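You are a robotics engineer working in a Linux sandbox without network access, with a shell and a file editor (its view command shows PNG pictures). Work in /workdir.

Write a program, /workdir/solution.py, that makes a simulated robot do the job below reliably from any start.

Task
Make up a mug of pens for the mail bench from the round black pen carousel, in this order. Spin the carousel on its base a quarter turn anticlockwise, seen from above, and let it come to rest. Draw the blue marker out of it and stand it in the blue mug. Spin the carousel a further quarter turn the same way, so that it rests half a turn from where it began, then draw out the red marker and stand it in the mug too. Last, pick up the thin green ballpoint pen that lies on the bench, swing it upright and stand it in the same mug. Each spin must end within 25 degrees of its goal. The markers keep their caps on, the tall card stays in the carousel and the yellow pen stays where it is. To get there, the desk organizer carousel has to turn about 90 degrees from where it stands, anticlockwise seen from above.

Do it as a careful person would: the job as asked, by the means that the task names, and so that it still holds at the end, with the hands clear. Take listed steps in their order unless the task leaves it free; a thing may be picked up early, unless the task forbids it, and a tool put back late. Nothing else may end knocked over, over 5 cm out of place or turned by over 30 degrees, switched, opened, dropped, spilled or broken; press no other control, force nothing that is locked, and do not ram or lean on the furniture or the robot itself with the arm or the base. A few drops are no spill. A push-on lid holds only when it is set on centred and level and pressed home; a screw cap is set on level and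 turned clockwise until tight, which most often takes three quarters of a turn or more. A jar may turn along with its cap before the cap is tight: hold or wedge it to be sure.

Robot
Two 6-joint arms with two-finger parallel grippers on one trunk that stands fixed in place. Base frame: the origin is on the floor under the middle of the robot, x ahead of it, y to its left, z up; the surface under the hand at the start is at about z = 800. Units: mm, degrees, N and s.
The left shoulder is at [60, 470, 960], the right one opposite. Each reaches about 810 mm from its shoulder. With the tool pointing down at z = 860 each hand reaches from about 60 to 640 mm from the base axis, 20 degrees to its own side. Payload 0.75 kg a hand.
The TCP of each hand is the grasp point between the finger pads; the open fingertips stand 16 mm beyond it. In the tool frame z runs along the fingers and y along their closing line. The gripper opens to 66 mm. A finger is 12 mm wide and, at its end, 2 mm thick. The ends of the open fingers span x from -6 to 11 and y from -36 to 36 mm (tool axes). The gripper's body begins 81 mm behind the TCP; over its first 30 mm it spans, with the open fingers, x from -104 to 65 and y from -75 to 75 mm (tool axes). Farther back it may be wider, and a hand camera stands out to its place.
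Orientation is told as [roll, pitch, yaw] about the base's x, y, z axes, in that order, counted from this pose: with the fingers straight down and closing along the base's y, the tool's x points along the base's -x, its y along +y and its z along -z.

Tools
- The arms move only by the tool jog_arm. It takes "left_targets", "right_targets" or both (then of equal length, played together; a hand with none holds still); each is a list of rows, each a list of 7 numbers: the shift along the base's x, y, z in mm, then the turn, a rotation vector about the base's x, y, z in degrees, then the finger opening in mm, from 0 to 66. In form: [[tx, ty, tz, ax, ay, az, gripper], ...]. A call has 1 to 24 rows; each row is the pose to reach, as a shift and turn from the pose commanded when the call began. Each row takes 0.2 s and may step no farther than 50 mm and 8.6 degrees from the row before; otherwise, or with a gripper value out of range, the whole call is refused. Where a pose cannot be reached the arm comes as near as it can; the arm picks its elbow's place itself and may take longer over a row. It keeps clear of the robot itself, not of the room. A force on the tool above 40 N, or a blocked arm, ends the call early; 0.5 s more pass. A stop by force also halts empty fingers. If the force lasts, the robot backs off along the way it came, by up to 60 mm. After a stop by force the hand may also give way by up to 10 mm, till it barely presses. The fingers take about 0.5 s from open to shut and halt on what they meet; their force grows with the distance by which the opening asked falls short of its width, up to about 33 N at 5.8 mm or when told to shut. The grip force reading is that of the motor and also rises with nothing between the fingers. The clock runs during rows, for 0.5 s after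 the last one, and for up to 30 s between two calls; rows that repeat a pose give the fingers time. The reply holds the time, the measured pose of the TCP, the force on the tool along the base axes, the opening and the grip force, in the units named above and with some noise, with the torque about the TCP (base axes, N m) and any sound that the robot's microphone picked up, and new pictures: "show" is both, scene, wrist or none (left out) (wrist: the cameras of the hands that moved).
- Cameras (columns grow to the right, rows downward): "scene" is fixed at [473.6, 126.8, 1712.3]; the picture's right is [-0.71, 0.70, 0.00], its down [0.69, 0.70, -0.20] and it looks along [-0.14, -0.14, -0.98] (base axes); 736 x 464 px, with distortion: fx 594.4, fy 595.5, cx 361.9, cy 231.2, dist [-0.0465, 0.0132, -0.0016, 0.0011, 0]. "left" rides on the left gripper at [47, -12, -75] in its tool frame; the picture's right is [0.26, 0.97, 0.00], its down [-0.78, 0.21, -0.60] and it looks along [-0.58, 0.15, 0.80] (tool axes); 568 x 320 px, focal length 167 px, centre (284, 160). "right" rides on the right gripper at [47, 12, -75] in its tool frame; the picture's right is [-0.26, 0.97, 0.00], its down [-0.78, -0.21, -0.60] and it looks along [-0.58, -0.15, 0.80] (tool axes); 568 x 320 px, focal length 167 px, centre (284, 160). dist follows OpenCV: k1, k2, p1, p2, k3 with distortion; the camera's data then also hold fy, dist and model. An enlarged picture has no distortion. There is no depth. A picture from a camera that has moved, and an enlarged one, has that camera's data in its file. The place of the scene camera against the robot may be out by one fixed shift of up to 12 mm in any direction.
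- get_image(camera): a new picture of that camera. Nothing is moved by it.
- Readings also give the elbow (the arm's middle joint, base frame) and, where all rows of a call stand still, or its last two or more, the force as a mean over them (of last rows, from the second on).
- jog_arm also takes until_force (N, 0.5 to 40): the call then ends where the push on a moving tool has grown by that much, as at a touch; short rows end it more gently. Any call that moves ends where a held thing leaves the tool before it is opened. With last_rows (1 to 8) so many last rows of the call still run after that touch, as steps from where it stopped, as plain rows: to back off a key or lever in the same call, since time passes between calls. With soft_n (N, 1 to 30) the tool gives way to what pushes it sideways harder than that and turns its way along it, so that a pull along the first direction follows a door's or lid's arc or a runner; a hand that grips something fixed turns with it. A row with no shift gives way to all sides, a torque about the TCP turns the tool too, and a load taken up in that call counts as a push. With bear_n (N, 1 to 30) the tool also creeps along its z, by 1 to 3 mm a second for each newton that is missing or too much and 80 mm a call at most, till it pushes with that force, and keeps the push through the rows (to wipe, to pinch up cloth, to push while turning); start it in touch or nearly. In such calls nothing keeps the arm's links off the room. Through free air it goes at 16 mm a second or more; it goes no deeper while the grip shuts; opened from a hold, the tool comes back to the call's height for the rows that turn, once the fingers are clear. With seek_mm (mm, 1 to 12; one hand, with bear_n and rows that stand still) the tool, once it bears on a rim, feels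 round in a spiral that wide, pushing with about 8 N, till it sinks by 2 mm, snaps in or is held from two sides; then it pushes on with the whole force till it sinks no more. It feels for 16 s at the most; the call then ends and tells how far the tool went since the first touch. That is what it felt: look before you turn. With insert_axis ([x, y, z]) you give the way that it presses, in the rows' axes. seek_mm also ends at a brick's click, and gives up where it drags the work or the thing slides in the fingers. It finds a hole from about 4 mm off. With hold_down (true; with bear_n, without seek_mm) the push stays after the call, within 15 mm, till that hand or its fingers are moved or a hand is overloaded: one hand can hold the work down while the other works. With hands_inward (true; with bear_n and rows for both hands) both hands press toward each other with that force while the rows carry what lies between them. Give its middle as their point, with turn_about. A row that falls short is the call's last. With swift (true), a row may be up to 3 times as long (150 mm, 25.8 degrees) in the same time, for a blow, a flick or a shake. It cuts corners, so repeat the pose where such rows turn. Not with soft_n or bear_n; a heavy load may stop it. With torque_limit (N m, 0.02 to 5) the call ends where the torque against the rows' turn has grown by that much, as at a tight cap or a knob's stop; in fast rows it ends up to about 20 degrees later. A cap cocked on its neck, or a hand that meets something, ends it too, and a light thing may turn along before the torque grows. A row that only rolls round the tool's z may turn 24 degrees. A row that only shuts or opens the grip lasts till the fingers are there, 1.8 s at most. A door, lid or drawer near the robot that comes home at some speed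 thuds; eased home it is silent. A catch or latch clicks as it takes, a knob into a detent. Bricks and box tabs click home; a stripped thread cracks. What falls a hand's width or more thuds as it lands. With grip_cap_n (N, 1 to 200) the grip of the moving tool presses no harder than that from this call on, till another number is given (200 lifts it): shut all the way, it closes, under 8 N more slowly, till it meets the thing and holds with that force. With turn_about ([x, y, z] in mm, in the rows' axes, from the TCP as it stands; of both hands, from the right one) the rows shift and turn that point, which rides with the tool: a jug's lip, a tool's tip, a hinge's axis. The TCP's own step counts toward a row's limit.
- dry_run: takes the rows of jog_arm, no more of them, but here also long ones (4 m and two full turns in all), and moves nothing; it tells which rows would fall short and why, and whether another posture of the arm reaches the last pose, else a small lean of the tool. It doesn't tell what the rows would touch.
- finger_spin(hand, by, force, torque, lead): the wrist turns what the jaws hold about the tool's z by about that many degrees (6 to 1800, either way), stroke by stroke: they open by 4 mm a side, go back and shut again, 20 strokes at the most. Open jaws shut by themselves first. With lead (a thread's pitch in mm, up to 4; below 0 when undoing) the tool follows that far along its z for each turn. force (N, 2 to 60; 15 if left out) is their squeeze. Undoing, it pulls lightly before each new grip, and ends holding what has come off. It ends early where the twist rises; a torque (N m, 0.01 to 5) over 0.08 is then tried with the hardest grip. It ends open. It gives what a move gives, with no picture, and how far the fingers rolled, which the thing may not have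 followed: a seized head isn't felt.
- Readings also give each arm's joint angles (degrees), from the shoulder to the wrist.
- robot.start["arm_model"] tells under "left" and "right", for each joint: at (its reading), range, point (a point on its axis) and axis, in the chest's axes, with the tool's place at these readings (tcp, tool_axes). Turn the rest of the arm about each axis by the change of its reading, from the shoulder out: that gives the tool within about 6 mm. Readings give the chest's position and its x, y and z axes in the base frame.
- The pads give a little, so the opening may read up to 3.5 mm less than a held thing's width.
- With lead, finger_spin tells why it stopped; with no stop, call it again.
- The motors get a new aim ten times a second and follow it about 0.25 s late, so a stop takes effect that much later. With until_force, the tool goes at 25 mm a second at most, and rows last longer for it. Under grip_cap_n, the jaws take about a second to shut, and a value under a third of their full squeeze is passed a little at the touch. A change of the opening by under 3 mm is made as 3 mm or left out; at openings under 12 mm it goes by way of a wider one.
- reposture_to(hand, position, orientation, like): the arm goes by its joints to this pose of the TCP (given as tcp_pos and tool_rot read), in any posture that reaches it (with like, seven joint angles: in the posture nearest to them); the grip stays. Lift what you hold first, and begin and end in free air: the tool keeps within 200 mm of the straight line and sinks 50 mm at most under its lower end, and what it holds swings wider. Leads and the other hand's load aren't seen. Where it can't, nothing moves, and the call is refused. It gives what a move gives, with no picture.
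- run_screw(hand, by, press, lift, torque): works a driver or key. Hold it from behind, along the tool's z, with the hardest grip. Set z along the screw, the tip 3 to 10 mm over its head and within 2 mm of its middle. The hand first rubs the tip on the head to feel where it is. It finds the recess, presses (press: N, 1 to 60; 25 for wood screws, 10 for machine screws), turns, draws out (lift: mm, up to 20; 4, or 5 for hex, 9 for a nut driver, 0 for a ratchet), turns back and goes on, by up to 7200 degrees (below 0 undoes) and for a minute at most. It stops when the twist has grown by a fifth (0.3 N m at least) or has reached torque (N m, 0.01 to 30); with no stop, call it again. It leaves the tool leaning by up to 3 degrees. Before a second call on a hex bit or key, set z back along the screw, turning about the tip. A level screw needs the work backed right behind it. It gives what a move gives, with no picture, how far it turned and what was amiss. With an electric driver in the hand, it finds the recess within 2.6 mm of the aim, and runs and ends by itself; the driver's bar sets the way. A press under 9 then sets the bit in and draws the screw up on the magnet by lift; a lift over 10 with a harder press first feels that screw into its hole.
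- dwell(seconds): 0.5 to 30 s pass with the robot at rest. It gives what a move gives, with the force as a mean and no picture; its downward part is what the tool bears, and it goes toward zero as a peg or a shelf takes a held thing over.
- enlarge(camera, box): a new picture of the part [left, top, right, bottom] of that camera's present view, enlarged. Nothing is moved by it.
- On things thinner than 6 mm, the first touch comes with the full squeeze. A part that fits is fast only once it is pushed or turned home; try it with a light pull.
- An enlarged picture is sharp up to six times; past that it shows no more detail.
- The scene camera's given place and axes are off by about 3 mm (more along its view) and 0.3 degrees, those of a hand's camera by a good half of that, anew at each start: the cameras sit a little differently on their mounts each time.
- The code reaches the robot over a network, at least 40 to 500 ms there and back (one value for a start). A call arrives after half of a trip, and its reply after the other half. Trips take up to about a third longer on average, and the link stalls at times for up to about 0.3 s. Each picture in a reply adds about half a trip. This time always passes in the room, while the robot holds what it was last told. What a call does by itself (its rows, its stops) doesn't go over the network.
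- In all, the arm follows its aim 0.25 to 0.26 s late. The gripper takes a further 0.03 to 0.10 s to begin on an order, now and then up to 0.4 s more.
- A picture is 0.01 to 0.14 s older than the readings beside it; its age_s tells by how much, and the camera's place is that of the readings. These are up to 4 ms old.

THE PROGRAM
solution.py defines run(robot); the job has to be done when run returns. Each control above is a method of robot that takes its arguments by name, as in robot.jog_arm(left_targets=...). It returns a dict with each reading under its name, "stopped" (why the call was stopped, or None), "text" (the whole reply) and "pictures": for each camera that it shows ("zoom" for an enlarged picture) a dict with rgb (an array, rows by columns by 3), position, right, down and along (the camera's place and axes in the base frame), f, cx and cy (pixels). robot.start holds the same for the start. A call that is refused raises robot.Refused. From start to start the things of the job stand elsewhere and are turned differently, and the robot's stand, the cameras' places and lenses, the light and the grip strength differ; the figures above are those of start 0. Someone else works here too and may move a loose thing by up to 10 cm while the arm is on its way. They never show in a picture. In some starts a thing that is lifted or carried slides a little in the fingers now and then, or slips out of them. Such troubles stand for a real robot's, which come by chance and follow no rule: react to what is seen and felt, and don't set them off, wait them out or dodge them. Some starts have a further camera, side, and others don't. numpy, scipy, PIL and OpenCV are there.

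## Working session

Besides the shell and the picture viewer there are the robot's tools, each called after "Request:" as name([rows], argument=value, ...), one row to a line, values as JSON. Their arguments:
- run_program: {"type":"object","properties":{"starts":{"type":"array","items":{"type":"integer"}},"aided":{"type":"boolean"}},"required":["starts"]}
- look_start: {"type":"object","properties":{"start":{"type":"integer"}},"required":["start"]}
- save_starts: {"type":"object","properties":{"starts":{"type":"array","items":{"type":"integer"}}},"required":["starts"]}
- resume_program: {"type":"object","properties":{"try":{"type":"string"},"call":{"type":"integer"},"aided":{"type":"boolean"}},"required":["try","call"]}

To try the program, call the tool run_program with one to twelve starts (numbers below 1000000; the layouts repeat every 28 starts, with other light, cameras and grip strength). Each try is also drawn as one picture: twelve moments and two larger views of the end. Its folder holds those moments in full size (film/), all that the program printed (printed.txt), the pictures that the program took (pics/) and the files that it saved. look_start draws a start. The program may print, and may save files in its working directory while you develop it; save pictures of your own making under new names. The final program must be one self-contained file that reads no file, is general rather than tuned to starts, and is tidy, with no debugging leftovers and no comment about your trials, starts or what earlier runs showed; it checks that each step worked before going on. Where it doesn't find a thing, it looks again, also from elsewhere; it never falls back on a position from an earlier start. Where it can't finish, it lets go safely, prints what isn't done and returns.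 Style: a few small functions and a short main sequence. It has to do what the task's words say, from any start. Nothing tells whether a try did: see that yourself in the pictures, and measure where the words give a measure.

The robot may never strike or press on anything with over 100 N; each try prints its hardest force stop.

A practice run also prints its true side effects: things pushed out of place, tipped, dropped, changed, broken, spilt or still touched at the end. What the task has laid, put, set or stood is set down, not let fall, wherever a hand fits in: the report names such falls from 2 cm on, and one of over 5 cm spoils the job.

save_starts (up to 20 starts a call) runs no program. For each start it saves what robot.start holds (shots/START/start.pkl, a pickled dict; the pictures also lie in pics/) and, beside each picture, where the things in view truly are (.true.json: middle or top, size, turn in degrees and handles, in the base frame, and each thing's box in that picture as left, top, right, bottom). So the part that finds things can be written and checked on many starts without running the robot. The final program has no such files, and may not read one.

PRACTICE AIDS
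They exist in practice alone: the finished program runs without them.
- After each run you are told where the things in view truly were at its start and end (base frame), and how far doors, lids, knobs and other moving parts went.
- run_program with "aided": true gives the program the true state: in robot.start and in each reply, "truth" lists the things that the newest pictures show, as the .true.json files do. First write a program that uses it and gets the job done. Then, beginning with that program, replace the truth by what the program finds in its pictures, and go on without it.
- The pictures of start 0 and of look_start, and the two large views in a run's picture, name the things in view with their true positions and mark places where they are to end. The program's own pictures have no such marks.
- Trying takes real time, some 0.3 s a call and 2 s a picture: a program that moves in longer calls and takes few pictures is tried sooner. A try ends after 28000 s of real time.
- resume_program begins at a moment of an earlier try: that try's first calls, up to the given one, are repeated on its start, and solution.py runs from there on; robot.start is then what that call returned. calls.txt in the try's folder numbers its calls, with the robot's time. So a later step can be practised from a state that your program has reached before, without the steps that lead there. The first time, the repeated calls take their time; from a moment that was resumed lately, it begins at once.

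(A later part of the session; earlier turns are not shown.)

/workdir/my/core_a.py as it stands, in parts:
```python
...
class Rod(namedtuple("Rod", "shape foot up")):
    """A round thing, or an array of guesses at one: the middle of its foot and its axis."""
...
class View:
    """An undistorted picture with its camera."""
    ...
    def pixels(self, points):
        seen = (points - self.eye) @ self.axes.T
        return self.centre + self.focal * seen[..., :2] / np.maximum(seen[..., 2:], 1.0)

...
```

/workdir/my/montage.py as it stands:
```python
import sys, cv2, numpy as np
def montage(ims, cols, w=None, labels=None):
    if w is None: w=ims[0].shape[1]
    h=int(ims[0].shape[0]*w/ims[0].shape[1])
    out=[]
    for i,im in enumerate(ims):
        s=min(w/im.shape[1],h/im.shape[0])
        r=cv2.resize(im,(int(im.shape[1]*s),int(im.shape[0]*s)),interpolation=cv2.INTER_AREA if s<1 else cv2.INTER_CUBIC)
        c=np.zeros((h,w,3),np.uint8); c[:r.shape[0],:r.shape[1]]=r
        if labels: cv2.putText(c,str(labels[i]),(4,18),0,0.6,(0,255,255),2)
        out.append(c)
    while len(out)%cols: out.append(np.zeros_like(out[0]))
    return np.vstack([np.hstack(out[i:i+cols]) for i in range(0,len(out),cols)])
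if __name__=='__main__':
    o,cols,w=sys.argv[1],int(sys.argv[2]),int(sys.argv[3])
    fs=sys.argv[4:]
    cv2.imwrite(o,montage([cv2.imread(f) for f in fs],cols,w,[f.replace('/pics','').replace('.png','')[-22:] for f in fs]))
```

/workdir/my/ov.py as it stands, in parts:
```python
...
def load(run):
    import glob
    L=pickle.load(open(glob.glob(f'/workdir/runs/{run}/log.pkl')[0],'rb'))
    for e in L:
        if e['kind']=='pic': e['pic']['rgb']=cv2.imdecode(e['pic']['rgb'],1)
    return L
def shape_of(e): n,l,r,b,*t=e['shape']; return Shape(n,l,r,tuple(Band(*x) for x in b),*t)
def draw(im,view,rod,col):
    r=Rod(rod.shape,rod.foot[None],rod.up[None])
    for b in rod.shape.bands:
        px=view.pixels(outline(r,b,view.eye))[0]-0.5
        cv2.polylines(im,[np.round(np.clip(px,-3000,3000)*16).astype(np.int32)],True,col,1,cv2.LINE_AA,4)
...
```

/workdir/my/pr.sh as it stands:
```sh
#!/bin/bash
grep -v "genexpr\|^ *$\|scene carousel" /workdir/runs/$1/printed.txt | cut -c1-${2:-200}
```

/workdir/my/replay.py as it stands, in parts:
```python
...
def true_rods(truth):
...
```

View /tmp/ov.png

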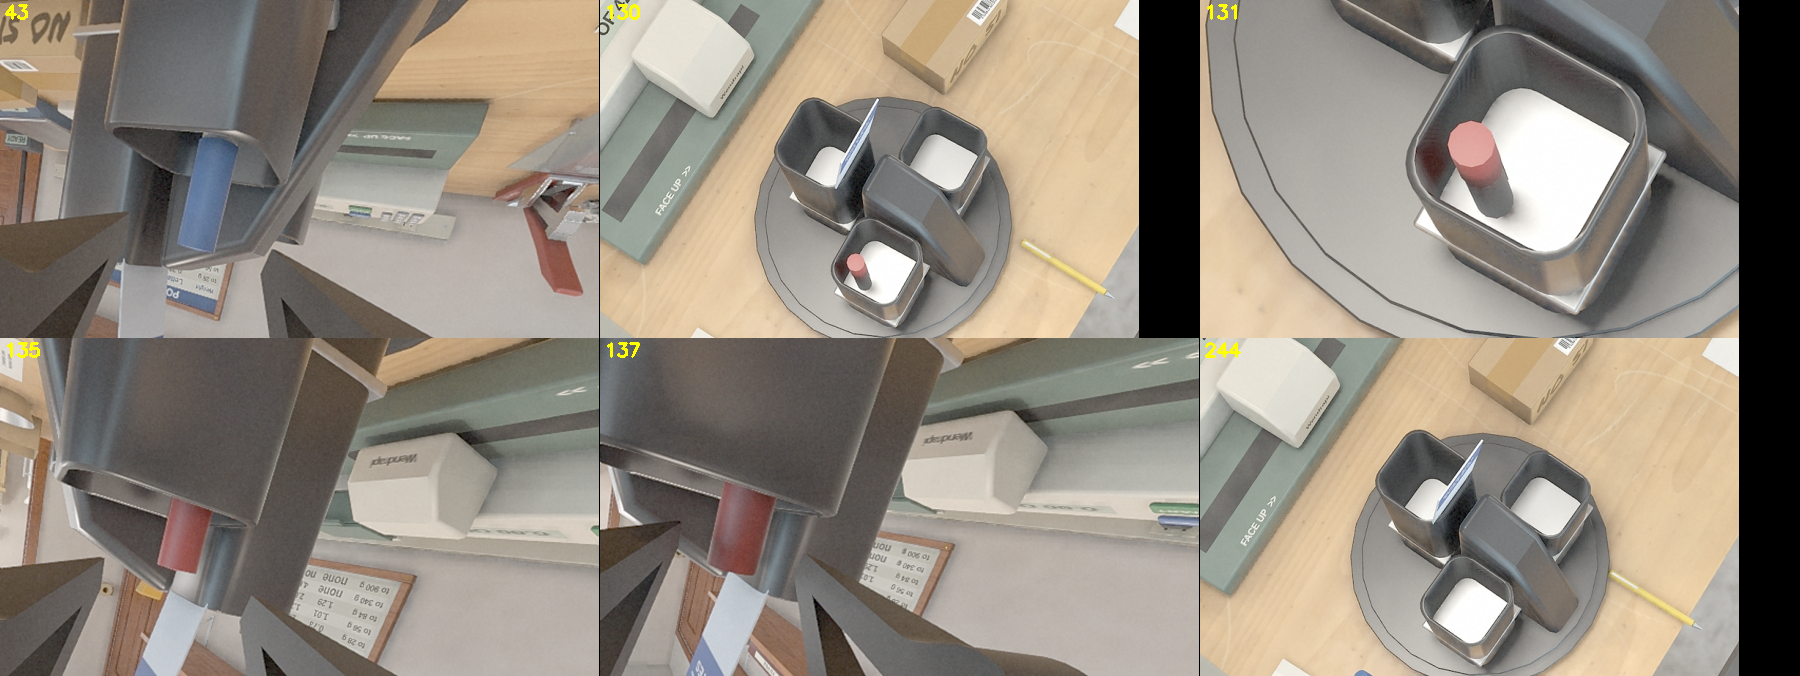

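```bash
cd /workdir; cat > my/t_draw.py <<'E'
import sys,pickle,glob; sys.path.insert(0,'/workdir/my')
from sol import *
from replay import true_rods
np.set_printoptions(precision=1,suppress=True,linewidth=220)
for f in sorted(sum([glob.glob(f'/workdir/runs/{p}*/log.pkl') for p in sys.argv[2:]],[])):
    L=pickle.load(open(f,'rb')); run=f.split('/')[-2]
    aims=[(i,e) for i,e in enumerate(L) if e['kind']=='fit' and e['who']=='aim' and e['shape'][0].startswith(sys.argv[1])]
    if not aims: continue
    i,e=aims[-1]; top=e['foot']+200*e['up']; top0=aims[-2][1]['foot']+200*aims[-2][1]['up']
    J=[x for x in L[i:] if x['kind']=='jog'][:8]
    k=[n for n,x in enumerate(J) if x['state']['left_finger_gap']<25][0]
    def car(x):
        c=[t['now'] for t in x['truth'] if 'carousel' in t['name'] and 'now' in t]; o=[t['centre'][:2] for t in x['truth'] if t['name']=='desk organizer']
        return np.array([*(o[0] if o else (np.nan,np.nan)),c[0] if c else np.nan])
    c0=car(L[i-1]); s=J[k-1]['state']; p=np.array(s['left_tcp_pos'])
    m=min([t for t in true_rods(J[k]['truth']) if t[0]=='marker'],key=lambda t:np.linalg.norm(t[1]+200*t[2]-top))
    print(run,'rot',np.array(s['left_tool_rot']),'top z %.0f %.0f'%(top0[2],top[2]),'s %.2f'%e['score'],'tcp-top',p-top,'| pre',car(J[k-1])-c0,'grasp',car(J[k])-c0,'lift',car(J[k+1])-c0,'gap',J[k]['state']['left_finger_gap'],J[k+1]['state']['left_finger_gap'],'lean',100*m[2][:2])
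E
OMP_NUM_THREADS=1 python3 my/t_draw.py red 012 014 015;  OMP_NUM_THREADS=1 python3 my/t_draw.py blue 012 014 015
```

```text
012_start3 rot [  1.4 -63.3 -71.4] top z 1027 1026 s 0.82 tcp-top [-0.7  1.5 -8.4] | pre [0. 0. 0.] grasp [0. 0. 0.] lift [0. 0. 0.] gap 16.6 16.6 lean [-1.1  0. ]
012_start8 rot [ -3.7 -66.4 -61.7] top z 1036 1035 s 0.84 tcp-top [ -0.2  -1.3 -11.9] | pre [0. 0. 0.] grasp [0. 0. 0.] lift [0.  0.  1.1] gap 15.0 15.0 lean [0. 0.]
014_start14 rot [ -2.7 -62.6 -67.5] top z 1024 1022 s 0.84 tcp-top [  0.2  -0.3 -10.4] | pre [ 0.   0.  -1.4] grasp [ 0.   0.  -1.4] lift [ 0.   0.  -1.4] gap 16.3 16.3 lean [-3.4 -1.1]
014_start15 rot [ -0.6 -69.  -64.6] top z 1020 1023 s 0.81 tcp-top [ -0.5   0.5 -10.2] | pre [0. 0. 0.] grasp [0. 0. 0.] lift [0. 0. 0.] gap 12.5 12.5 lean [0. 0.]
014_start16 rot [ -5.2 -67.1 -55.8] top z 1042 1038 s 0.81 tcp-top [-0.2 -0.4 -8.4] | pre [0. 0. 0.] grasp [0. 0. 0.] lift [0. 0. 0.] gap 15.2 15.2 lean [ 0.  -1.1]
014_start17 rot [  0.8 -65.5 -70.7] top z 1021 1023 s 0.84 tcp-top [-0.7  0.8 -7.9] | pre [0. 0. 0.] grasp [0. 0. 0.] lift [0. 0. 0.] gap 13.8 13.7 lean [0. 0.]
014_start18 rot [ -7.  -70.3 -48.5] top z 1032 1030 s 0.78 tcp-top [-0.8  0.2 -9. ] | pre [0. 0. 0.] grasp [0. 0. 0.] lift [0. 0. 0.] gap 15.7 15.7 lean [-2.3  0. ]
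014_start19 rot [ -9.3 -73.5 -45.9] top z 1034 1037 s 0.72 tcp-top [ -0.1  -1.  -10.2] | pre [0. 0. 0.] grasp [0. 0. 0.] lift [0. 0. 0.] gap 12.5 12.5 lean [-1.1  0. ]
014_start20 rot [ -1.4 -68.1 -58.6] top z 1030 1030 s 0.81 tcp-top [ 0.2 -0.6 -9.8] | pre [0. 0. 0.] grasp [0. 0. 0.] lift [0. 0. 0.] gap 14.0 14.0 lean [0. 0.]
015_start21 rot [ 14.  -65.7 -82.9] top z 999 1010 s 0.55 tcp-top [-0.8 -0.9 -9.6] | pre [ 0.   0.  -6.2] grasp [ 0.   0.  -6.2] lift [ 0.   0.  -6.2] gap 12.6 12.6 lean [ 0.  -1.1]
015_start22 rot [ -9.8 -61.2 -66.3] top z 1034 1040 s 0.64 tcp-top [-1.1  0.7 -9.2] | pre [0. 0. 0.] grasp [0. 0. 0.] lift [0. 0. 0.] gap 14.6 14.4 lean [0. 0.]
015_start23 rot [  8.9 -66.9 -78.1] top z 1032 1031 s 0.67 tcp-top [  1.5   1.1 -10.1] | pre [0. 0. 0.] grasp [0. 0. 0.] lift [0. 0. 0.] gap 13.0 13.0 lean [51.3  8. ]
015_start24 rot [ -7.3 -63.9 -63.5] top z 1027 1025 s 0.84 tcp-top [-1.2 -0.4 -8.9] | pre [0. 0. 0.] grasp [0. 0. 0.] lift [0. 0. 0.] gap 14.6 14.6 lean [-1.1  0. ]
015_start25 rot [ 10.  -64.5 -69.3] top z 1025 1027 s 0.79 tcp-top [ 1.1  0.  -8.6] | pre [0. 0. 0.] grasp [0. 0. 0.] lift [0. 0. 0.] gap 13.9 13.9 lean [0. 0.]
015_start26 rot [  8.  -63.6 -86.8] top z 1017 1011 s 0.67 tcp-top [ 0.4  2.2 -7.7] | pre [ 0.   0.  -3.7] grasp [0.  0.  1.3] lift [0.  0.  1.3] gap 16.4 16.4 lean [-1.1  0. ]
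015_start27 rot [ -8.1 -61.5 -77.8] top z 1032 1036 s 0.61 tcp-top [-0.2  0.3 -9.3] | pre [0. 0. 0.] grasp [0.  0.  0.1] lift [0.  0.  0.1] gap 16.3 16.3 lean [-1.1  0. ]
015_start43 rot [ -2.5 -67.3 -67.9] top z 1019 1016 s 0.68 tcp-top [ 0.6  0.1 -9.2] | pre [0. 0. 0.] grasp [-7.   0.   2.3] lift [-16.    0.   -7.2] gap 15.6 13.0 lean [10.4  4.6]
015_start44 rot [ -7.  -65.5 -53.9] top z 1042 1038 s 0.55 tcp-top [ 1.8 -1.  -8.6] | pre [0. 0. 0.] grasp [0. 0. 0.] lift [0. 0. 0.] gap 15.1 15.1 lean [1.1 1.1]
015_start47 rot [ -3.7 -74.4 -51.4] top z 1032 1042 s 0.58 tcp-top [ -0.   -0.1 -10. ] | pre [0. 0. 0.] grasp [0. 0. 0.] lift [0. 0. 0.] gap 12.5 12.5 lean [0. 0.]
012_start3 rot [ -1.2 -61.1 -68.7] top z 1026 1027 s 0.88 tcp-top [ -1.5   1.2 -19.4] | pre [0. 0. 0.] grasp [0. 0. 0.] lift [0. 0. 0.] gap 16.6 16.6 lean [-1.1  0. ]
012_start8 rot [ -7.3 -61.2 -63.6] top z 1036 1034 s 0.88 tcp-top [ -2.   -0.2 -21. ] | pre [0. 0. 0.] grasp [0. 0. 0.] lift [0. 0. 0.] gap 14.7 14.7 lean [0. 0.]
014_start14 rot [ -6.7 -63.2 -64.2] top z 1024 1024 s 0.81 tcp-top [ -2.   -0.2 -20.1] | pre [0. 0. 0.] grasp [0. 0. 0.] lift [0. 0. 0.] gap 15.6 15.6 lean [-2.3  0. ]
014_start15 rot [ -3.5 -62.4 -66.7] top z 1020 1021 s 0.83 tcp-top [  0.3   1.5 -21.4] | pre [0. 0. 0.] grasp [0. 0. 0.] lift [0. 0. 0.] gap 14.6 14.6 lean [0.  1.1]
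014_start16 rot [ -8.2 -64.2 -62.4] top z 1043 1039 s 0.88 tcp-top [ -2.   -0.5 -18.9] | pre [0. 0. 0.] grasp [0. 0. 0.] lift [0. 0. 0.] gap 14.1 14.1 lean [0. 0.]
014_start17 rot [ -0.2 -62.6 -69.7] top z 1022 1022 s 0.84 tcp-top [  0.2   0.7 -19.9] | pre [0. 0. 0.] grasp [0. 0. 0.] lift [0. 0. 0.] gap 16.3 16.3 lean [0. 0.]
014_start18 rot [ -8.4 -62.2 -62.7] top z 1029 1028 s 0.87 tcp-top [ -1.5  -0.8 -21.3] | pre [0. 0. 0.] grasp [0. 0. 0.] lift [0. 0. 0.] gap 14.2 14.2 lean [0. 0.]
014_start19 rot [ -2.9 -64.7 -72.8] top z 1032 1031 s 0.80 tcp-top [ -1.1   0.9 -20.5] | pre [0. 0. 0.] grasp [0. 0. 0.] lift [0. 0. 0.] gap 16.5 16.5 lean [-2.3 -1.1]
014_start20 rot [ -1.  -64.2 -69.1] top z 1031 1031 s 0.81 tcp-top [  0.1   1.8 -20.7] | pre [0. 0. 0.] grasp [0. 0. 0.] lift [0. 0. 0.] gap 16.5 16.5 lean [-1.1  0. ]
015_start21 rot [ 14.7 -62.4 -83.1] top z 1015 1019 s 0.75 tcp-top [  2.5   1.7 -20. ] | pre [0. 0. 0.] grasp [0. 0. 0.] lift [0. 0. 0.] gap 14.7 14.7 lean [ 0.  -1.1]
015_start22 rot [-12.4 -63.1 -63.8] top z 1032 1033 s 0.70 tcp-top [ -1.7  -0.5 -19.9] | pre [0. 0. 0.] grasp [0. 0. 0.] lift [0. 0. 0.] gap 13.9 13.9 lean [0. 0.]
015_start23 rot [  7.2 -63.3 -76.2] top z 1032 1030 s 0.57 tcp-top [  2.    1.5 -19.9] | pre [0. 0. 0.] grasp [0. 0. 0.] lift [0. 0. 0.] gap 14.8 14.8 lean [-1.1  0. ]
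015_start24 rot [ -8.5 -61.7 -62.8] top z 1027 1024 s 0.87 tcp-top [ -1.6  -0.1 -20.8] | pre [0. 0. 0.] grasp [0. 0. 0.] lift [0. 0. 0.] gap 14.9 14.9 lean [0. 0.]
015_start25 rot [  7.9 -62.7 -77.2] top z 1025 1026 s 0.83 tcp-top [  2.    1.1 -20.1] | pre [0. 0. 0.] grasp [0. 0. 0.] lift [0. 0. 0.] gap 14.7 14.7 lean [0. 0.]
015_start26 rot [  5.  -63.4 -74.3] top z 1020 1015 s 0.76 tcp-top [  0.2   0.9 -20.2] | pre [0. 0. 0.] grasp [0. 0. 0.] lift [0. 0. 0.] gap 16.4 16.4 lean [0. 0.]
015_start27 rot [ -6.3 -64.  -69.5] top z 1031 1030 s 0.64 tcp-top [ -2.5   0.6 -20. ] | pre [0. 0. 0.] grasp [0. 0. 0.] lift [0. 0. 0.] gap 16.3 16.3 lean [-2.3  0. ]
015_start43 rot [ -1.5 -62.7 -33.5] top z 1028 1027 s 0.84 tcp-top [ -1.1   0.5 -19.5] | pre [0. 0. 0.] grasp [0. 0. 0.] lift [0. 0. 0.] gap 15.1 15.1 lean [0. 0.]
015_start44 rot [ -9.  -65.2 -61.6] top z 1042 1040 s 0.56 tcp-top [ -1.8  -1.  -20.1] | pre [0. 0. 0.] grasp [0. 0. 0.] lift [0. 0. 0.] gap 14.9 14.6 lean [0. 0.]
015_start47 rot [ -2.4 -63.9 -67.5] top z 1030 1029 s 0.62 tcp-top [  0.1   0.2 -19.9] | pre [0. 0. 0.] grasp [0. 0. 0.] lift [0. 0. 0.] gap 14.8 14.8 lean [-1.1 -1.1]
```

```bash
cd /workdir; cat > my/ovaim.py <<'E'
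import sys; sys.path.insert(0,'/workdir/my')
from ov import *
ims=[];labs=[]
for run in sys.argv[2:]:
    L=load(run); P={e['call']:e for e in L if e['kind']=='pic'}
    for f in [e for e in L if e['kind']=='fit' and e['who']=='aim' and e['shape'][0].startswith(sys.argv[1])]:
        e=P[f['call']]; im=(255*(e['pic']['rgb'][...,::-1]/255.)**0.6).astype(np.uint8).copy(); v=View(e['pic'])
        draw(im,v,Rod(shape_of(f),f['foot'],f['up']),(0,255,255))
        c=v.pixels(f['foot']+190*f['up']).astype(int); h=int(v.focal*0.5)
        im=cv2.copyMakeBorder(im,h,h,h,h,0)[c[1]:c[1]+2*h,c[0]:c[0]+2*h]
        ims.append(im); labs.append(f"{run[4:]} {f['call']} {f['score']:.2f}"); print(run,f['call'],(f['foot']+200*f['up']).round(1),v.eye,np.linalg.norm(f['foot']+200*f['up']-v.eye).round(1),v.focal,v.size)
cv2.imwrite('/tmp/ov.png',montage(ims,4,450,labs))
E
OMP_NUM_THREADS=1 python3 my/ovaim.py red 015_start21 015_start26 015_start43 015_start47 014_start14 015_start44
```

```text
015_start21 131 [ 489.    52.  1009.6] [ 442.   196.4 1032. ] 153.5 309.1 [568 320]
015_start21 134 [488.7  46.6 999.1] [ 424.1  189.4 1016. ] 157.7 322.2 [568 320]
015_start21 137 [ 492.1   36.9 1009.7] [440.3 145.9 990.2] 122.2 256.6 [568 320]
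015_start26 138 [ 492.9  114.  1016.7] [ 466.4  254.6 1034. ] 144.1 316.4 [568 320]
015_start26 141 [ 494.2  107.4 1010.9] [ 461.4  221.1 1010.3] 118.3 259.4 [568 320]
015_start43 135 [ 494.5   -5.3 1019.2] [ 419.8  145.4 1015.8] 168.2 309.1 [568 320]
015_start43 137 [ 494.2   -4.  1015.5] [ 445.3   93.8 1005.3] 109.8 258.0 [568 320]
015_start47 118 [ 589.1   33.3 1038.1] [ 469.4  173.7 1004.2] 187.6 316.4 [568 320]
015_start47 120 [ 598.8   11.5 1035.7] [ 491.9  151.4 1020.9] 176.7 292.1 [568 320]
015_start47 122 [ 576.3   48.3 1031.4] [ 500.8  129.5 1020.2] 111.5 280.0 [568 320]
015_start47 125 [ 573.8   49.2 1032.3] [ 478.5  166.1 1020.5] 151.3 282.5 [568 320]
015_start47 128 [ 580.1   44.5 1041.9] [ 500.7  130.  1006.5] 122.0 261.5 [568 320]
014_start14 118 [ 492.9   54.2 1023.7] [ 432.   197.9 1031.4] 156.3 309.1 [568 320]
014_start14 121 [ 494.9   53.8 1022.3] [ 442.5  152.3 1021.2] 111.5 259.4 [568 320]
015_start44 128 [ 565.4  125.8 1038.4] [ 458.6  237.5 1029.2] 154.8 305.6 [568 320]
015_start44 130 [ 562.7  126.4 1041.6] [ 477.   249.  1046.6] 149.6 320.2 [568 320]
015_start44 132 [ 562.6  124.7 1038.1] [ 496.4  215.5 1031.3] 112.6 259.4 [568 320]
```

View /tmp/ov.png

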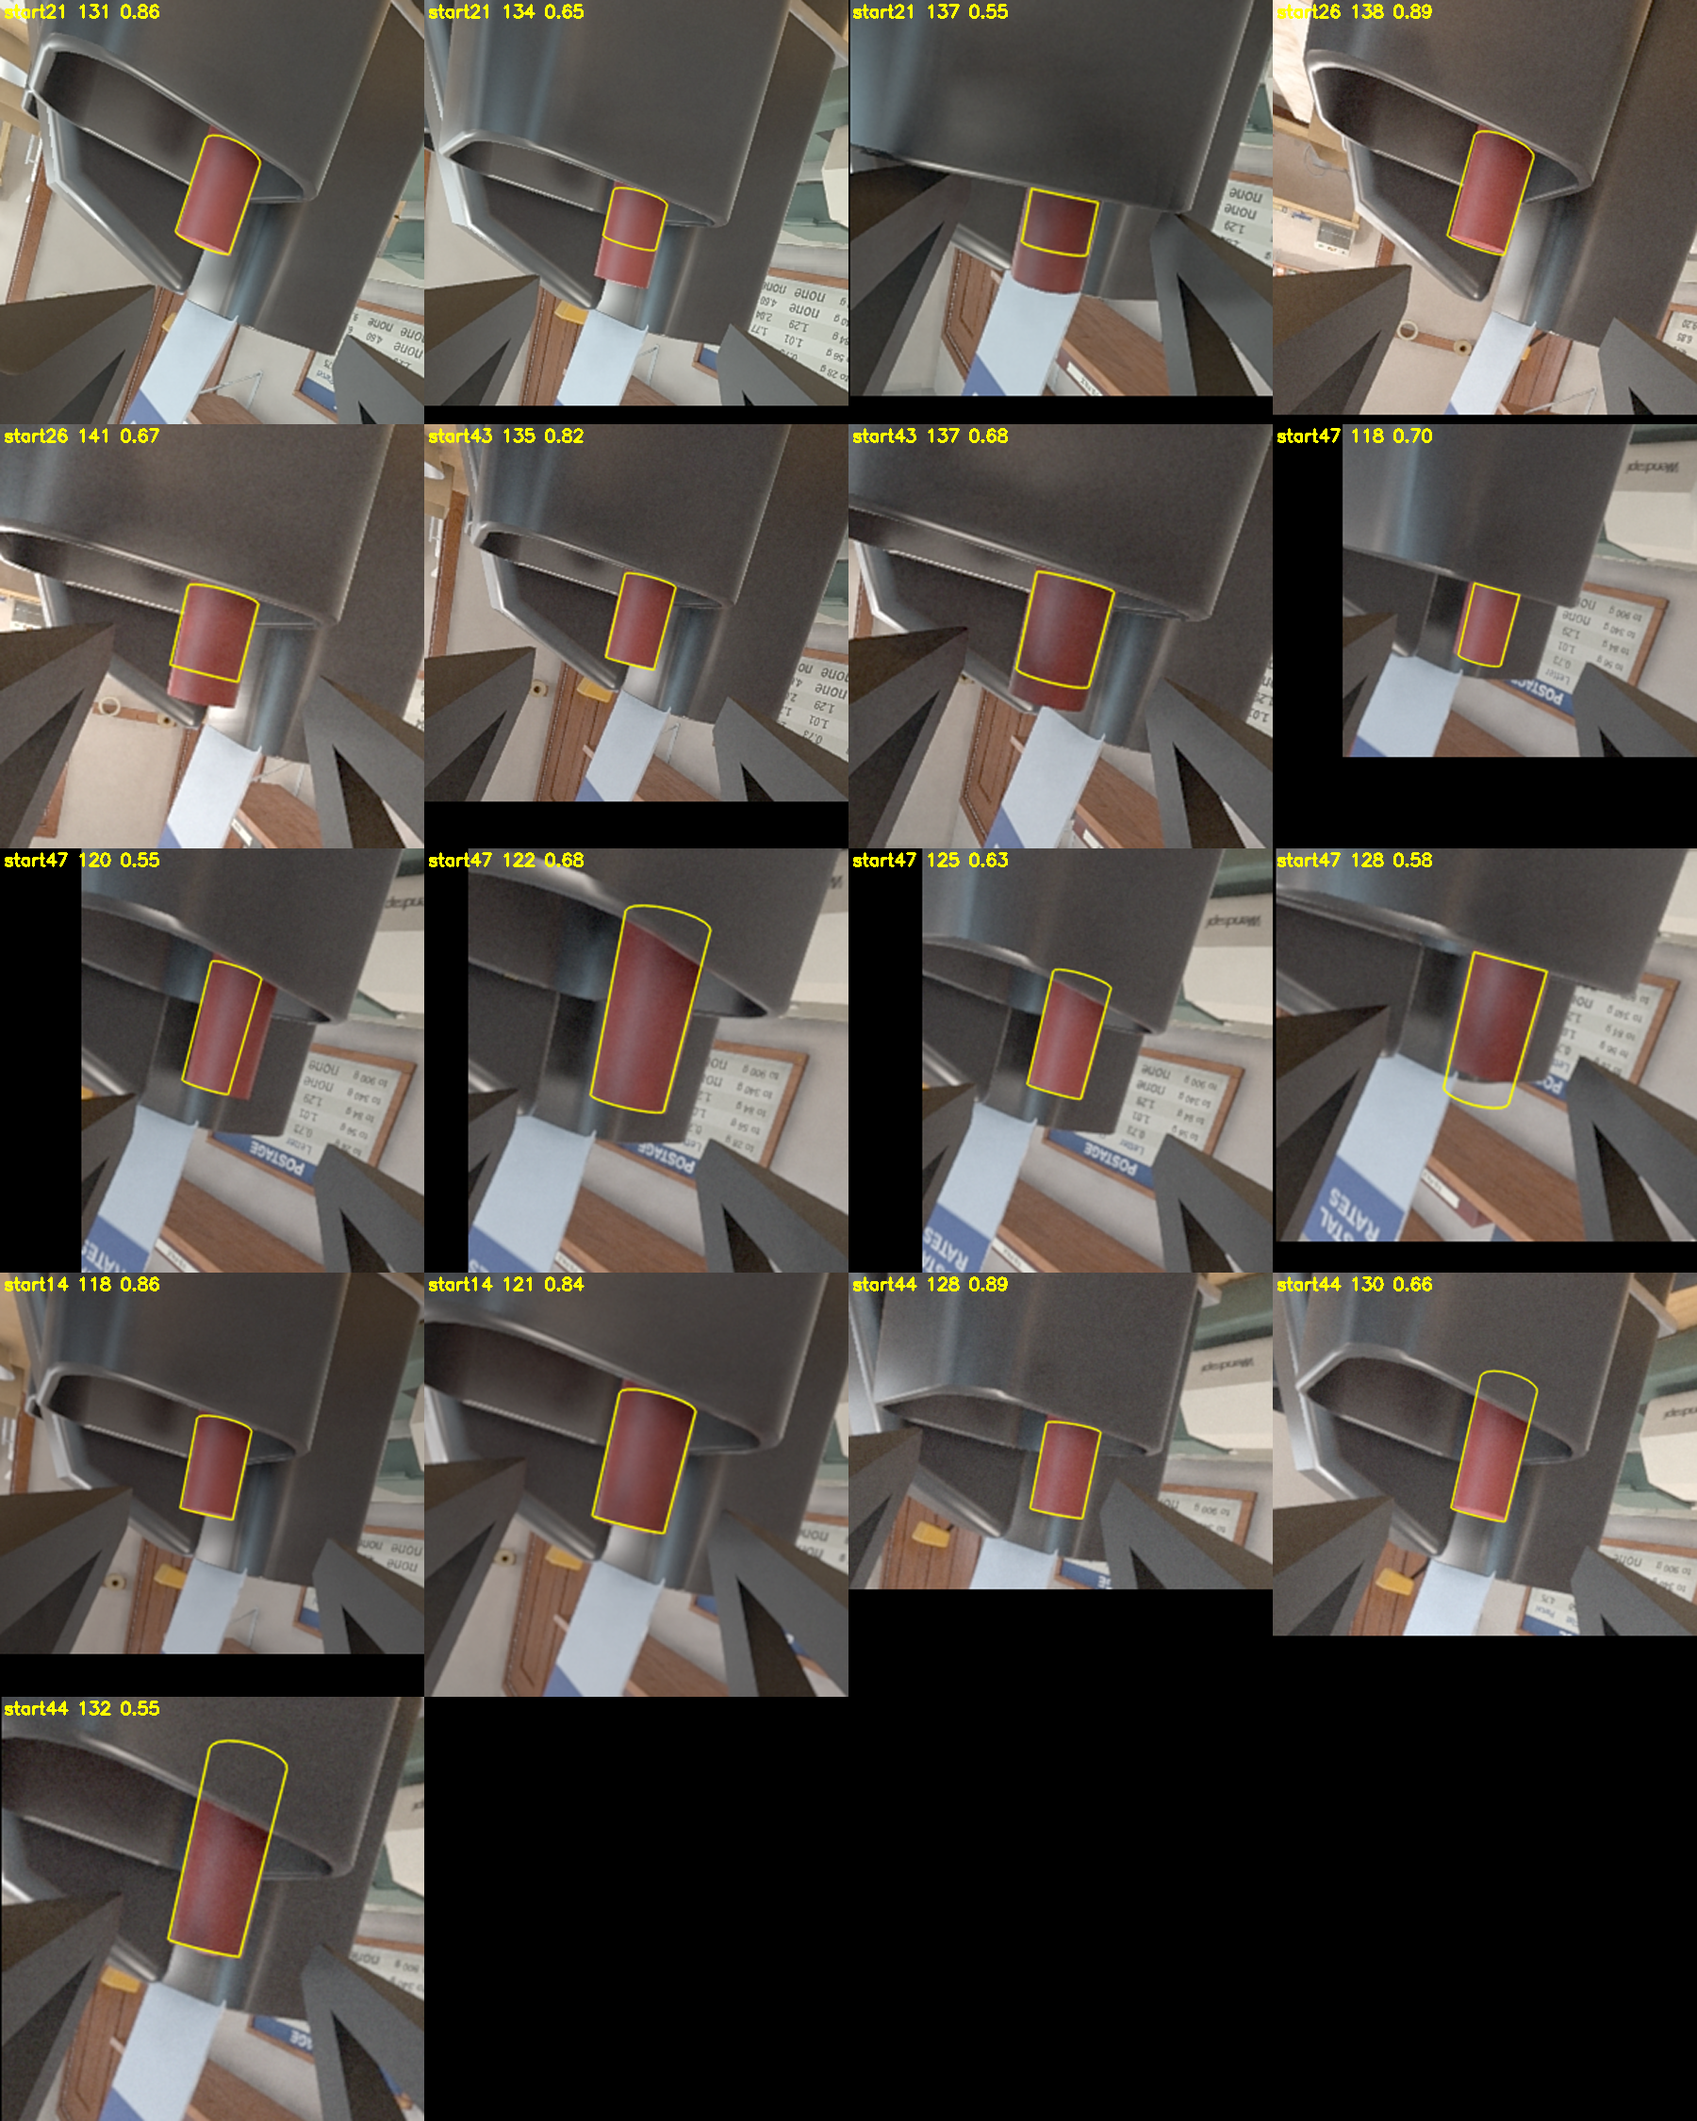

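```bash
cd /workdir; my/pr.sh 015_start27 200 | sed -n '/pick_pen/,$p' | head -60
```

```text
  [184] t=267.3 >pick_pen
       [(array([297.3, 242.2, 805. ]), array([-27.1, -96.3,   0. ])), (array([103.3,   0. ,  61.4]), array([-90.6,  -0. , -42.3])), 0]
       route [ 261.5  478.7 1140.3] -> [274.1 221.1 970.2] [ 10.2  -7.2 -99.2] -> [256.8  98.6 880.4]
  [188] aim           left  green pen   s=0.78 foot [306.3 272.2 805. ] up% [-23.6 -97.2   0. ] | mid err [ 2.7 23.2  0. ] foot err [ 1.1 23.6  0. ] true yaw,tilt,z [ 75.   0. 800.] az -104
       slid by 19.0
  [193] aim           left  green pen   s=0.70 foot [302.4 251.1 805. ] up% [-23.  -97.3   0. ] | mid err [-0.7  1.9  0. ] foot err [-2.7  2.4  0. ] true yaw,tilt,z [ 75.   0. 800.] az -103
       slid by 1.0
  [196] jog left f=10 [] [  2.4  -2.8 -10. ]
  [196] t=289.3 >grasp
       gap 8.4 tcp [274.5, 131.6, 818.4] J [65.1, 33.6, 0.0, 92.2, -15.8, 73.4, -30.7]
  [197] t=291.1 <grasp 
        marker [416.6 337.  811.3] [47.   1.1 88.3] 
        marker [413.7 353.  810.6] [51.4  2.3 85.7] 
        pen [286. 181. 805.] [ 75.   3. 800.] 
        pen [297. -55. 805.] [-180.    0.  800.]
  [198] t=293.4 >stand_in_mug
       [(array([419.4, 364.7, 812. ]), array([  2.2,  -0. , 100. ])), 0]
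       route [274.2 138.2 877.2] -> [ 334.3  261.1 1023.1] [ 88.2  -3.4 -47. ] -> [ 417.5  358.5 1132.8]
  [204] view_of_mug   right mug         s=0.84 foot [393.6 396.6 810.7] up% [ 7.9 -0.7 99.7] | foot err [-45.4  45.6  10.7] top err [-37.9  44.9  10.4]
  [207] view_of_mug   right mug         s=0.83 foot [436.9 388.7 831.2] up% [  2.7   0.5 100. ] | foot err [-2.1 37.7 31.2] top err [ 0.5 38.2 31.2]
  [207] sight_held_rod right green pen   s=0.80 foot [ 410.6  349.2 1024.5] up% [  2.3  -1.5 100. ] | mid err [-7.8 -0.8 16.5] foot err [-7.1 -0.4 16.5] true yaw,tilt,z [ 164.   88. 1008.] az -33
  [212] view_of_mug   right mug         s=0.82 foot [393.2 395.8 812.6] up% [ 7.5 -2.5 99.7] | foot err [-45.8  44.8  12.6] top err [-38.7  42.4  12.3]
  [215] view_of_mug   right mug         s=0.81 foot [435.5 386.6 832.1] up% [  2.5   0.4 100. ] | foot err [-3.5 35.6 32.1] top err [-1.1 36.  32.1]
  [215] sight_held_rod right green pen   s=0.76 foot [426.3 359.1 912.2] up% [  2.3  -1.4 100. ] | mid err [-5.1  2.1 10.1] foot err [-3.1  3.9 10.1] true yaw,tilt,z [-166.   87.  902.] az -31
  [219] jog left f=12 [] [ 2.3 -0.2 -4.6]
  [219] t=332.0 >let_go 
        marker [425.5 352.9 811. ] [41.4  4.6 90.9] 
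        marker [417.7 337.  811.3] [47.   2.3 88.2] 
        mug [439. 351. 800.] [  0.   0. 100.] 
        pen [425. 366. 877.] [-164.   85.  807.] 
        pen [297. -55. 805.] [-180.    0.  800.]
  [221] t=335.8 <let_go 
        marker [424.7 352.  810.4] [42.4  4.6 90.5] 
        marker [417.7 337.  811.3] [47.   2.3 88.2] 
        mug [439. 351. 800.] [  0.   0. 100.] 
        pen [447. 367. 871.] [-172.   61.  807.] 
        pen [297. -55. 805.] [-180.    0.  800.]
       route [ 370.4  377.5 1058.1] -> [ 285.6  460.3 1123.8] [ 45.2  -0.2 -89.2] -> [ 260.  480. 1130.]
  [226] t=345.1 >survey_mug
  [227] find          scene mug         s=0.67 foot [433.8 352.8 800. ] up% [  0.   0. 100.] 
  [228] find          scene mug         s=0.57 foot [434.1 352.3 800. ] up% [  0.   0. 100.] 
  [231] view_of_mug   right mug         s=0.81 foot [393.7 394.1 812.9] up% [ 5.3 -2.4 99.8] | foot err [-45.3  43.1  12.9] top err [-40.2  40.8  12.7]
  [233] view_of_mug   right mug         s=0.81 foot [434.8 384.6 832.6] up% [ 3.3 -0.4 99.9] | foot err [-4.2 33.6 32.6] top err [-1.  33.2 32.5]
  [233] survey_mug    right blue marker s=0.33 foot [435.9 365.  807. ] up% [35.4 -0.7 93.5] | foot err [11.2 13.1 -3.4] top err [-2.7  2.4  2.7]
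  [233] survey_mug    right red marker  s=0.49 foot [428.2 348.1 807. ] up% [33.3 -8.2 93.9] | foot err [10.6 11.1 -4.3] top err [-16.8  -9.9   7. ]
  [233] survey_mug    right green pen   s=0.17 foot [394.  346.3 807. ] up% [46.7 14.5 87.2] | mid err [-20.4 -10.5  -2.9] foot err [-19.4 -16.   -2.8] true yaw,tilt,z [-172.   61.  807.] az 17
  [236] find          scene green pen   s=0.16 foot [617.2 264.5 805. ] up% [-100.     1.9    0. ] | mid err [ 100.2 -101.1  -66. ] foot err [ 136.6 -107.2   -4.8] true yaw,tilt,z [-172.   61.  807.] 
  [237] find          scene green pen   s=0.15 foot [612.5 265.3 805. ] up% [-100.     0.7    0. ] | mid err [  95.5 -101.2  -66. ] foot err [ 131.9 -106.4   -4.8] true yaw,tilt,z [-172.   61.  807.] 
  [238] find          side  green pen   s=0.24 foot [526.4 432.4 805. ] up% [ 98.  -20.1   0. ] | mid err [148.   51.4 -66. ] foot err [113.   70.2  -4.8] true yaw,tilt,z [-172.   61.  807.] az -12
  [239] find          side  green pen   s=0.14 foot [526.7 424.6 805. ] up% [ 98.5 -17.    0. ] | mid err [148.6  45.7 -66. ] foot err [113.3  62.3  -4.8] true yaw,tilt,z [-172.   61.  807.] az -10
  [241] find          right green pen   s=0.21 foot [603.2 493.9 805. ] up% [-11.  -99.4   0. ] | mid err [148.5  57.3 -66. ] foot err [122.6 122.2  -4.8] true yaw,tilt,z [-172.   61.  807.] az -96
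  [242] find          right green pen   s=0.22 foot [607.8 502.4 799.3] up% [-10.3 -99.5   0. ] | mid err [153.6  65.8 -71.7] foot err [127.2 130.7 -10.5] true yaw,tilt,z [-172.   61.  807.] az -96
  [244] find          right green pen   s=0.17 foot [485.  269.8 805. ] up% [48.1 87.7  0. ] | mid err [ 71.7 -35.8 -66. ] foot err [ 71.6 -92.4  -4.8] true yaw,tilt,z [-172.   61.  807.] az 61
  [245] find          right green pen   s=0.06 foot [484.2 254.1 814.8] up% [49.9 86.6  0. ] | mid err [ 72.1 -52.2 -56.2] foot err [  70.8 -108.1    5.1] true yaw,tilt,z [-172.   61.  807.] az 60
  [247] find          right green pen   s=0.22 foot [594.5 344.  805. ] up% [99.9  4.8  0. ] | mid err [217.4 -19.7 -66. ] foot err [181.1 -18.3  -4.8] true yaw,tilt,z [-172.   61.  807.] az 3
  [248] find          right green pen   s=0.22 foot [589.  339.2 808.8] up% [99.9  3.7  0. ] | mid err [211.9 -25.2 -62.2] foot err [175.6 -23.   -1. ] true yaw,tilt,z [-172.   61.  807.] az 2
Setback while trying to stand the green pen in the mug: the green pen is not to be seen
  [249] t=372.0 >survey_mug
  [250] find          scene mug         s=0.67 foot [433.8 352.8 800. ] up% [  0.   0. 100.] 
  [251] find          scene mug         s=0.57 foot [434.1 352.3 800. ] up% [  0.   0. 100.] 
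```

```bash
cd /workdir; OMP_NUM_THREADS=1 python3 my/ov.py 015_start27 3 229 231 233 228 215 239; grep -h "survey_mug .*green" runs/01[245]*/printed.txt | cut -c1-130
```

```text
  [248] survey_mug    right green pen   s=0.60 foot [372.5 245.  807. ] up% [  0.9  -0.5 100. ] | mid err [-6.9 -3.4 -0. ] foot er
  [236] survey_mug    right green pen   s=0.50 foot [391.  248.1 807. ] up% [37.6 -1.  92.7] | mid err [-3.7  2.4 -2.1] foot err [
  [218] survey_mug    right green pen   s=0.46 foot [319.9 258.  807. ] up% [49.6  3.9 86.8] | mid err [-13.4  -1.2  -5.3] foot er
  [287] survey_mug    right green pen   s=0.62 foot [422.4 106.  807. ] up% [41.6 -1.5 90.9] | mid err [-10.5  -5.1  -4.4] foot er
  [231] survey_mug    right green pen   s=0.52 foot [405.2 347.8 807. ] up% [43.2  4.9 90.1] | mid err [-1.6  1.2 -3.9] foot err [
  [228] survey_mug    right green pen   s=0.47 foot [401.7 204.  807. ] up% [ 3.  11.8 99.3] | mid err [-4.2 -0.7 -0.5] foot err [
  [228] survey_mug    right green pen   s=0.59 foot [486.8 257.  807. ] up% [46.1  8.3 88.4] | mid err [ 2.  -2.2 -5.2] foot err [
  [218] survey_mug    right green pen   s=0.60 foot [400.1 284.3 807. ] up% [41.5 -6.8 90.7] | mid err [-9.8  1.5 -2.5] foot err [
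  [230] survey_mug    right green pen   s=0.51 foot [472.4 251.1 807. ] up% [ -0.7  -1.  100. ] | mid err [-0.1  1.5 -0. ] foot er
  [244] survey_mug    right green pen   s=0.41 foot [447.9 204.7 807. ] up% [-38.1 -15.8  91.1] | mid err [15.2  6.6 -6.2] foot er
  [225] survey_mug    right green pen   s=0.55 foot [365.5 274.4 807. ] up% [-10.8 -25.2  96.2] | mid err [-2.1  6.7 -2.7] foot er
  [221] survey_mug    right green pen   s=0.60 foot [404.5 239.  807. ] up% [41.9 12.6 89.9] | mid err [-8.2 -7.1 -5.1] foot err [
  [218] survey_mug    right green pen   s=0.41 foot [374.3 250.5 807. ] up% [55.7  4.5 82.9] | mid err [-10.7  -3.3  -7. ] foot er
  [241] survey_mug    right green pen   s=0.54 foot [430.5 308.  807. ] up% [ -2.7  -1.2 100. ] | mid err [-5.4  6.2 -0. ] foot er
  [258] survey_mug    right green pen   s=0.52 foot [427.7 371.  807. ] up% [-17.1 -22.5  95.9] | mid err [ 5.7 11.3 -2.8] foot er
  [233] survey_mug    right green pen   s=0.17 foot [394.  346.3 807. ] up% [46.7 14.5 87.2] | mid err [-20.4 -10.5  -2.9] foot er
  [256] survey_mug    right green pen   s=0.17 foot [395.7 353.  807. ] up% [49.2 11.7 86.3] | mid err [-16.9  -5.8  -3.6] foot er
  [280] survey_mug    right green pen   s=0.15 foot [394.4 351.1 807. ] up% [47.3 10.5 87.5] | mid err [-19.5  -8.5  -2.8] foot er
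  [303] survey_mug    right green pen   s=0.14 foot [403.2 335.8 807. ] up% [42.2 28.5 86.1] | mid err [-14.2 -11.3  -3.8] foot er
  [327] survey_mug    right green pen   s=0.18 foot [394.  349.8 807. ] up% [47.1 12.2 87.3] | mid err [-20.   -8.7  -2.9] foot er
  [350] survey_mug    right green pen   s=0.15 foot [396.5 352.2 807. ] up% [47.8 11.3 87.1] | mid err [-17.   -6.9  -3. ] foot er
  [240] survey_mug    right green pen   s=0.64 foot [431.7 137.5 807. ] up% [24.8  6.3 96.7] | mid err [-5.  -9.1 -1.3] foot err [
  [236] survey_mug    right green pen   s=0.48 foot [393.9 320.1 807. ] up% [17.2 29.8 93.9] | mid err [ -9.1 -10.1  -4.3] foot er
  [212] survey_mug    right green pen   s=0.47 foot [408.5 264.7 807. ] up% [39.6  6.2 91.6] | mid err [-5.8 -2.  -1.9] foot err [
```

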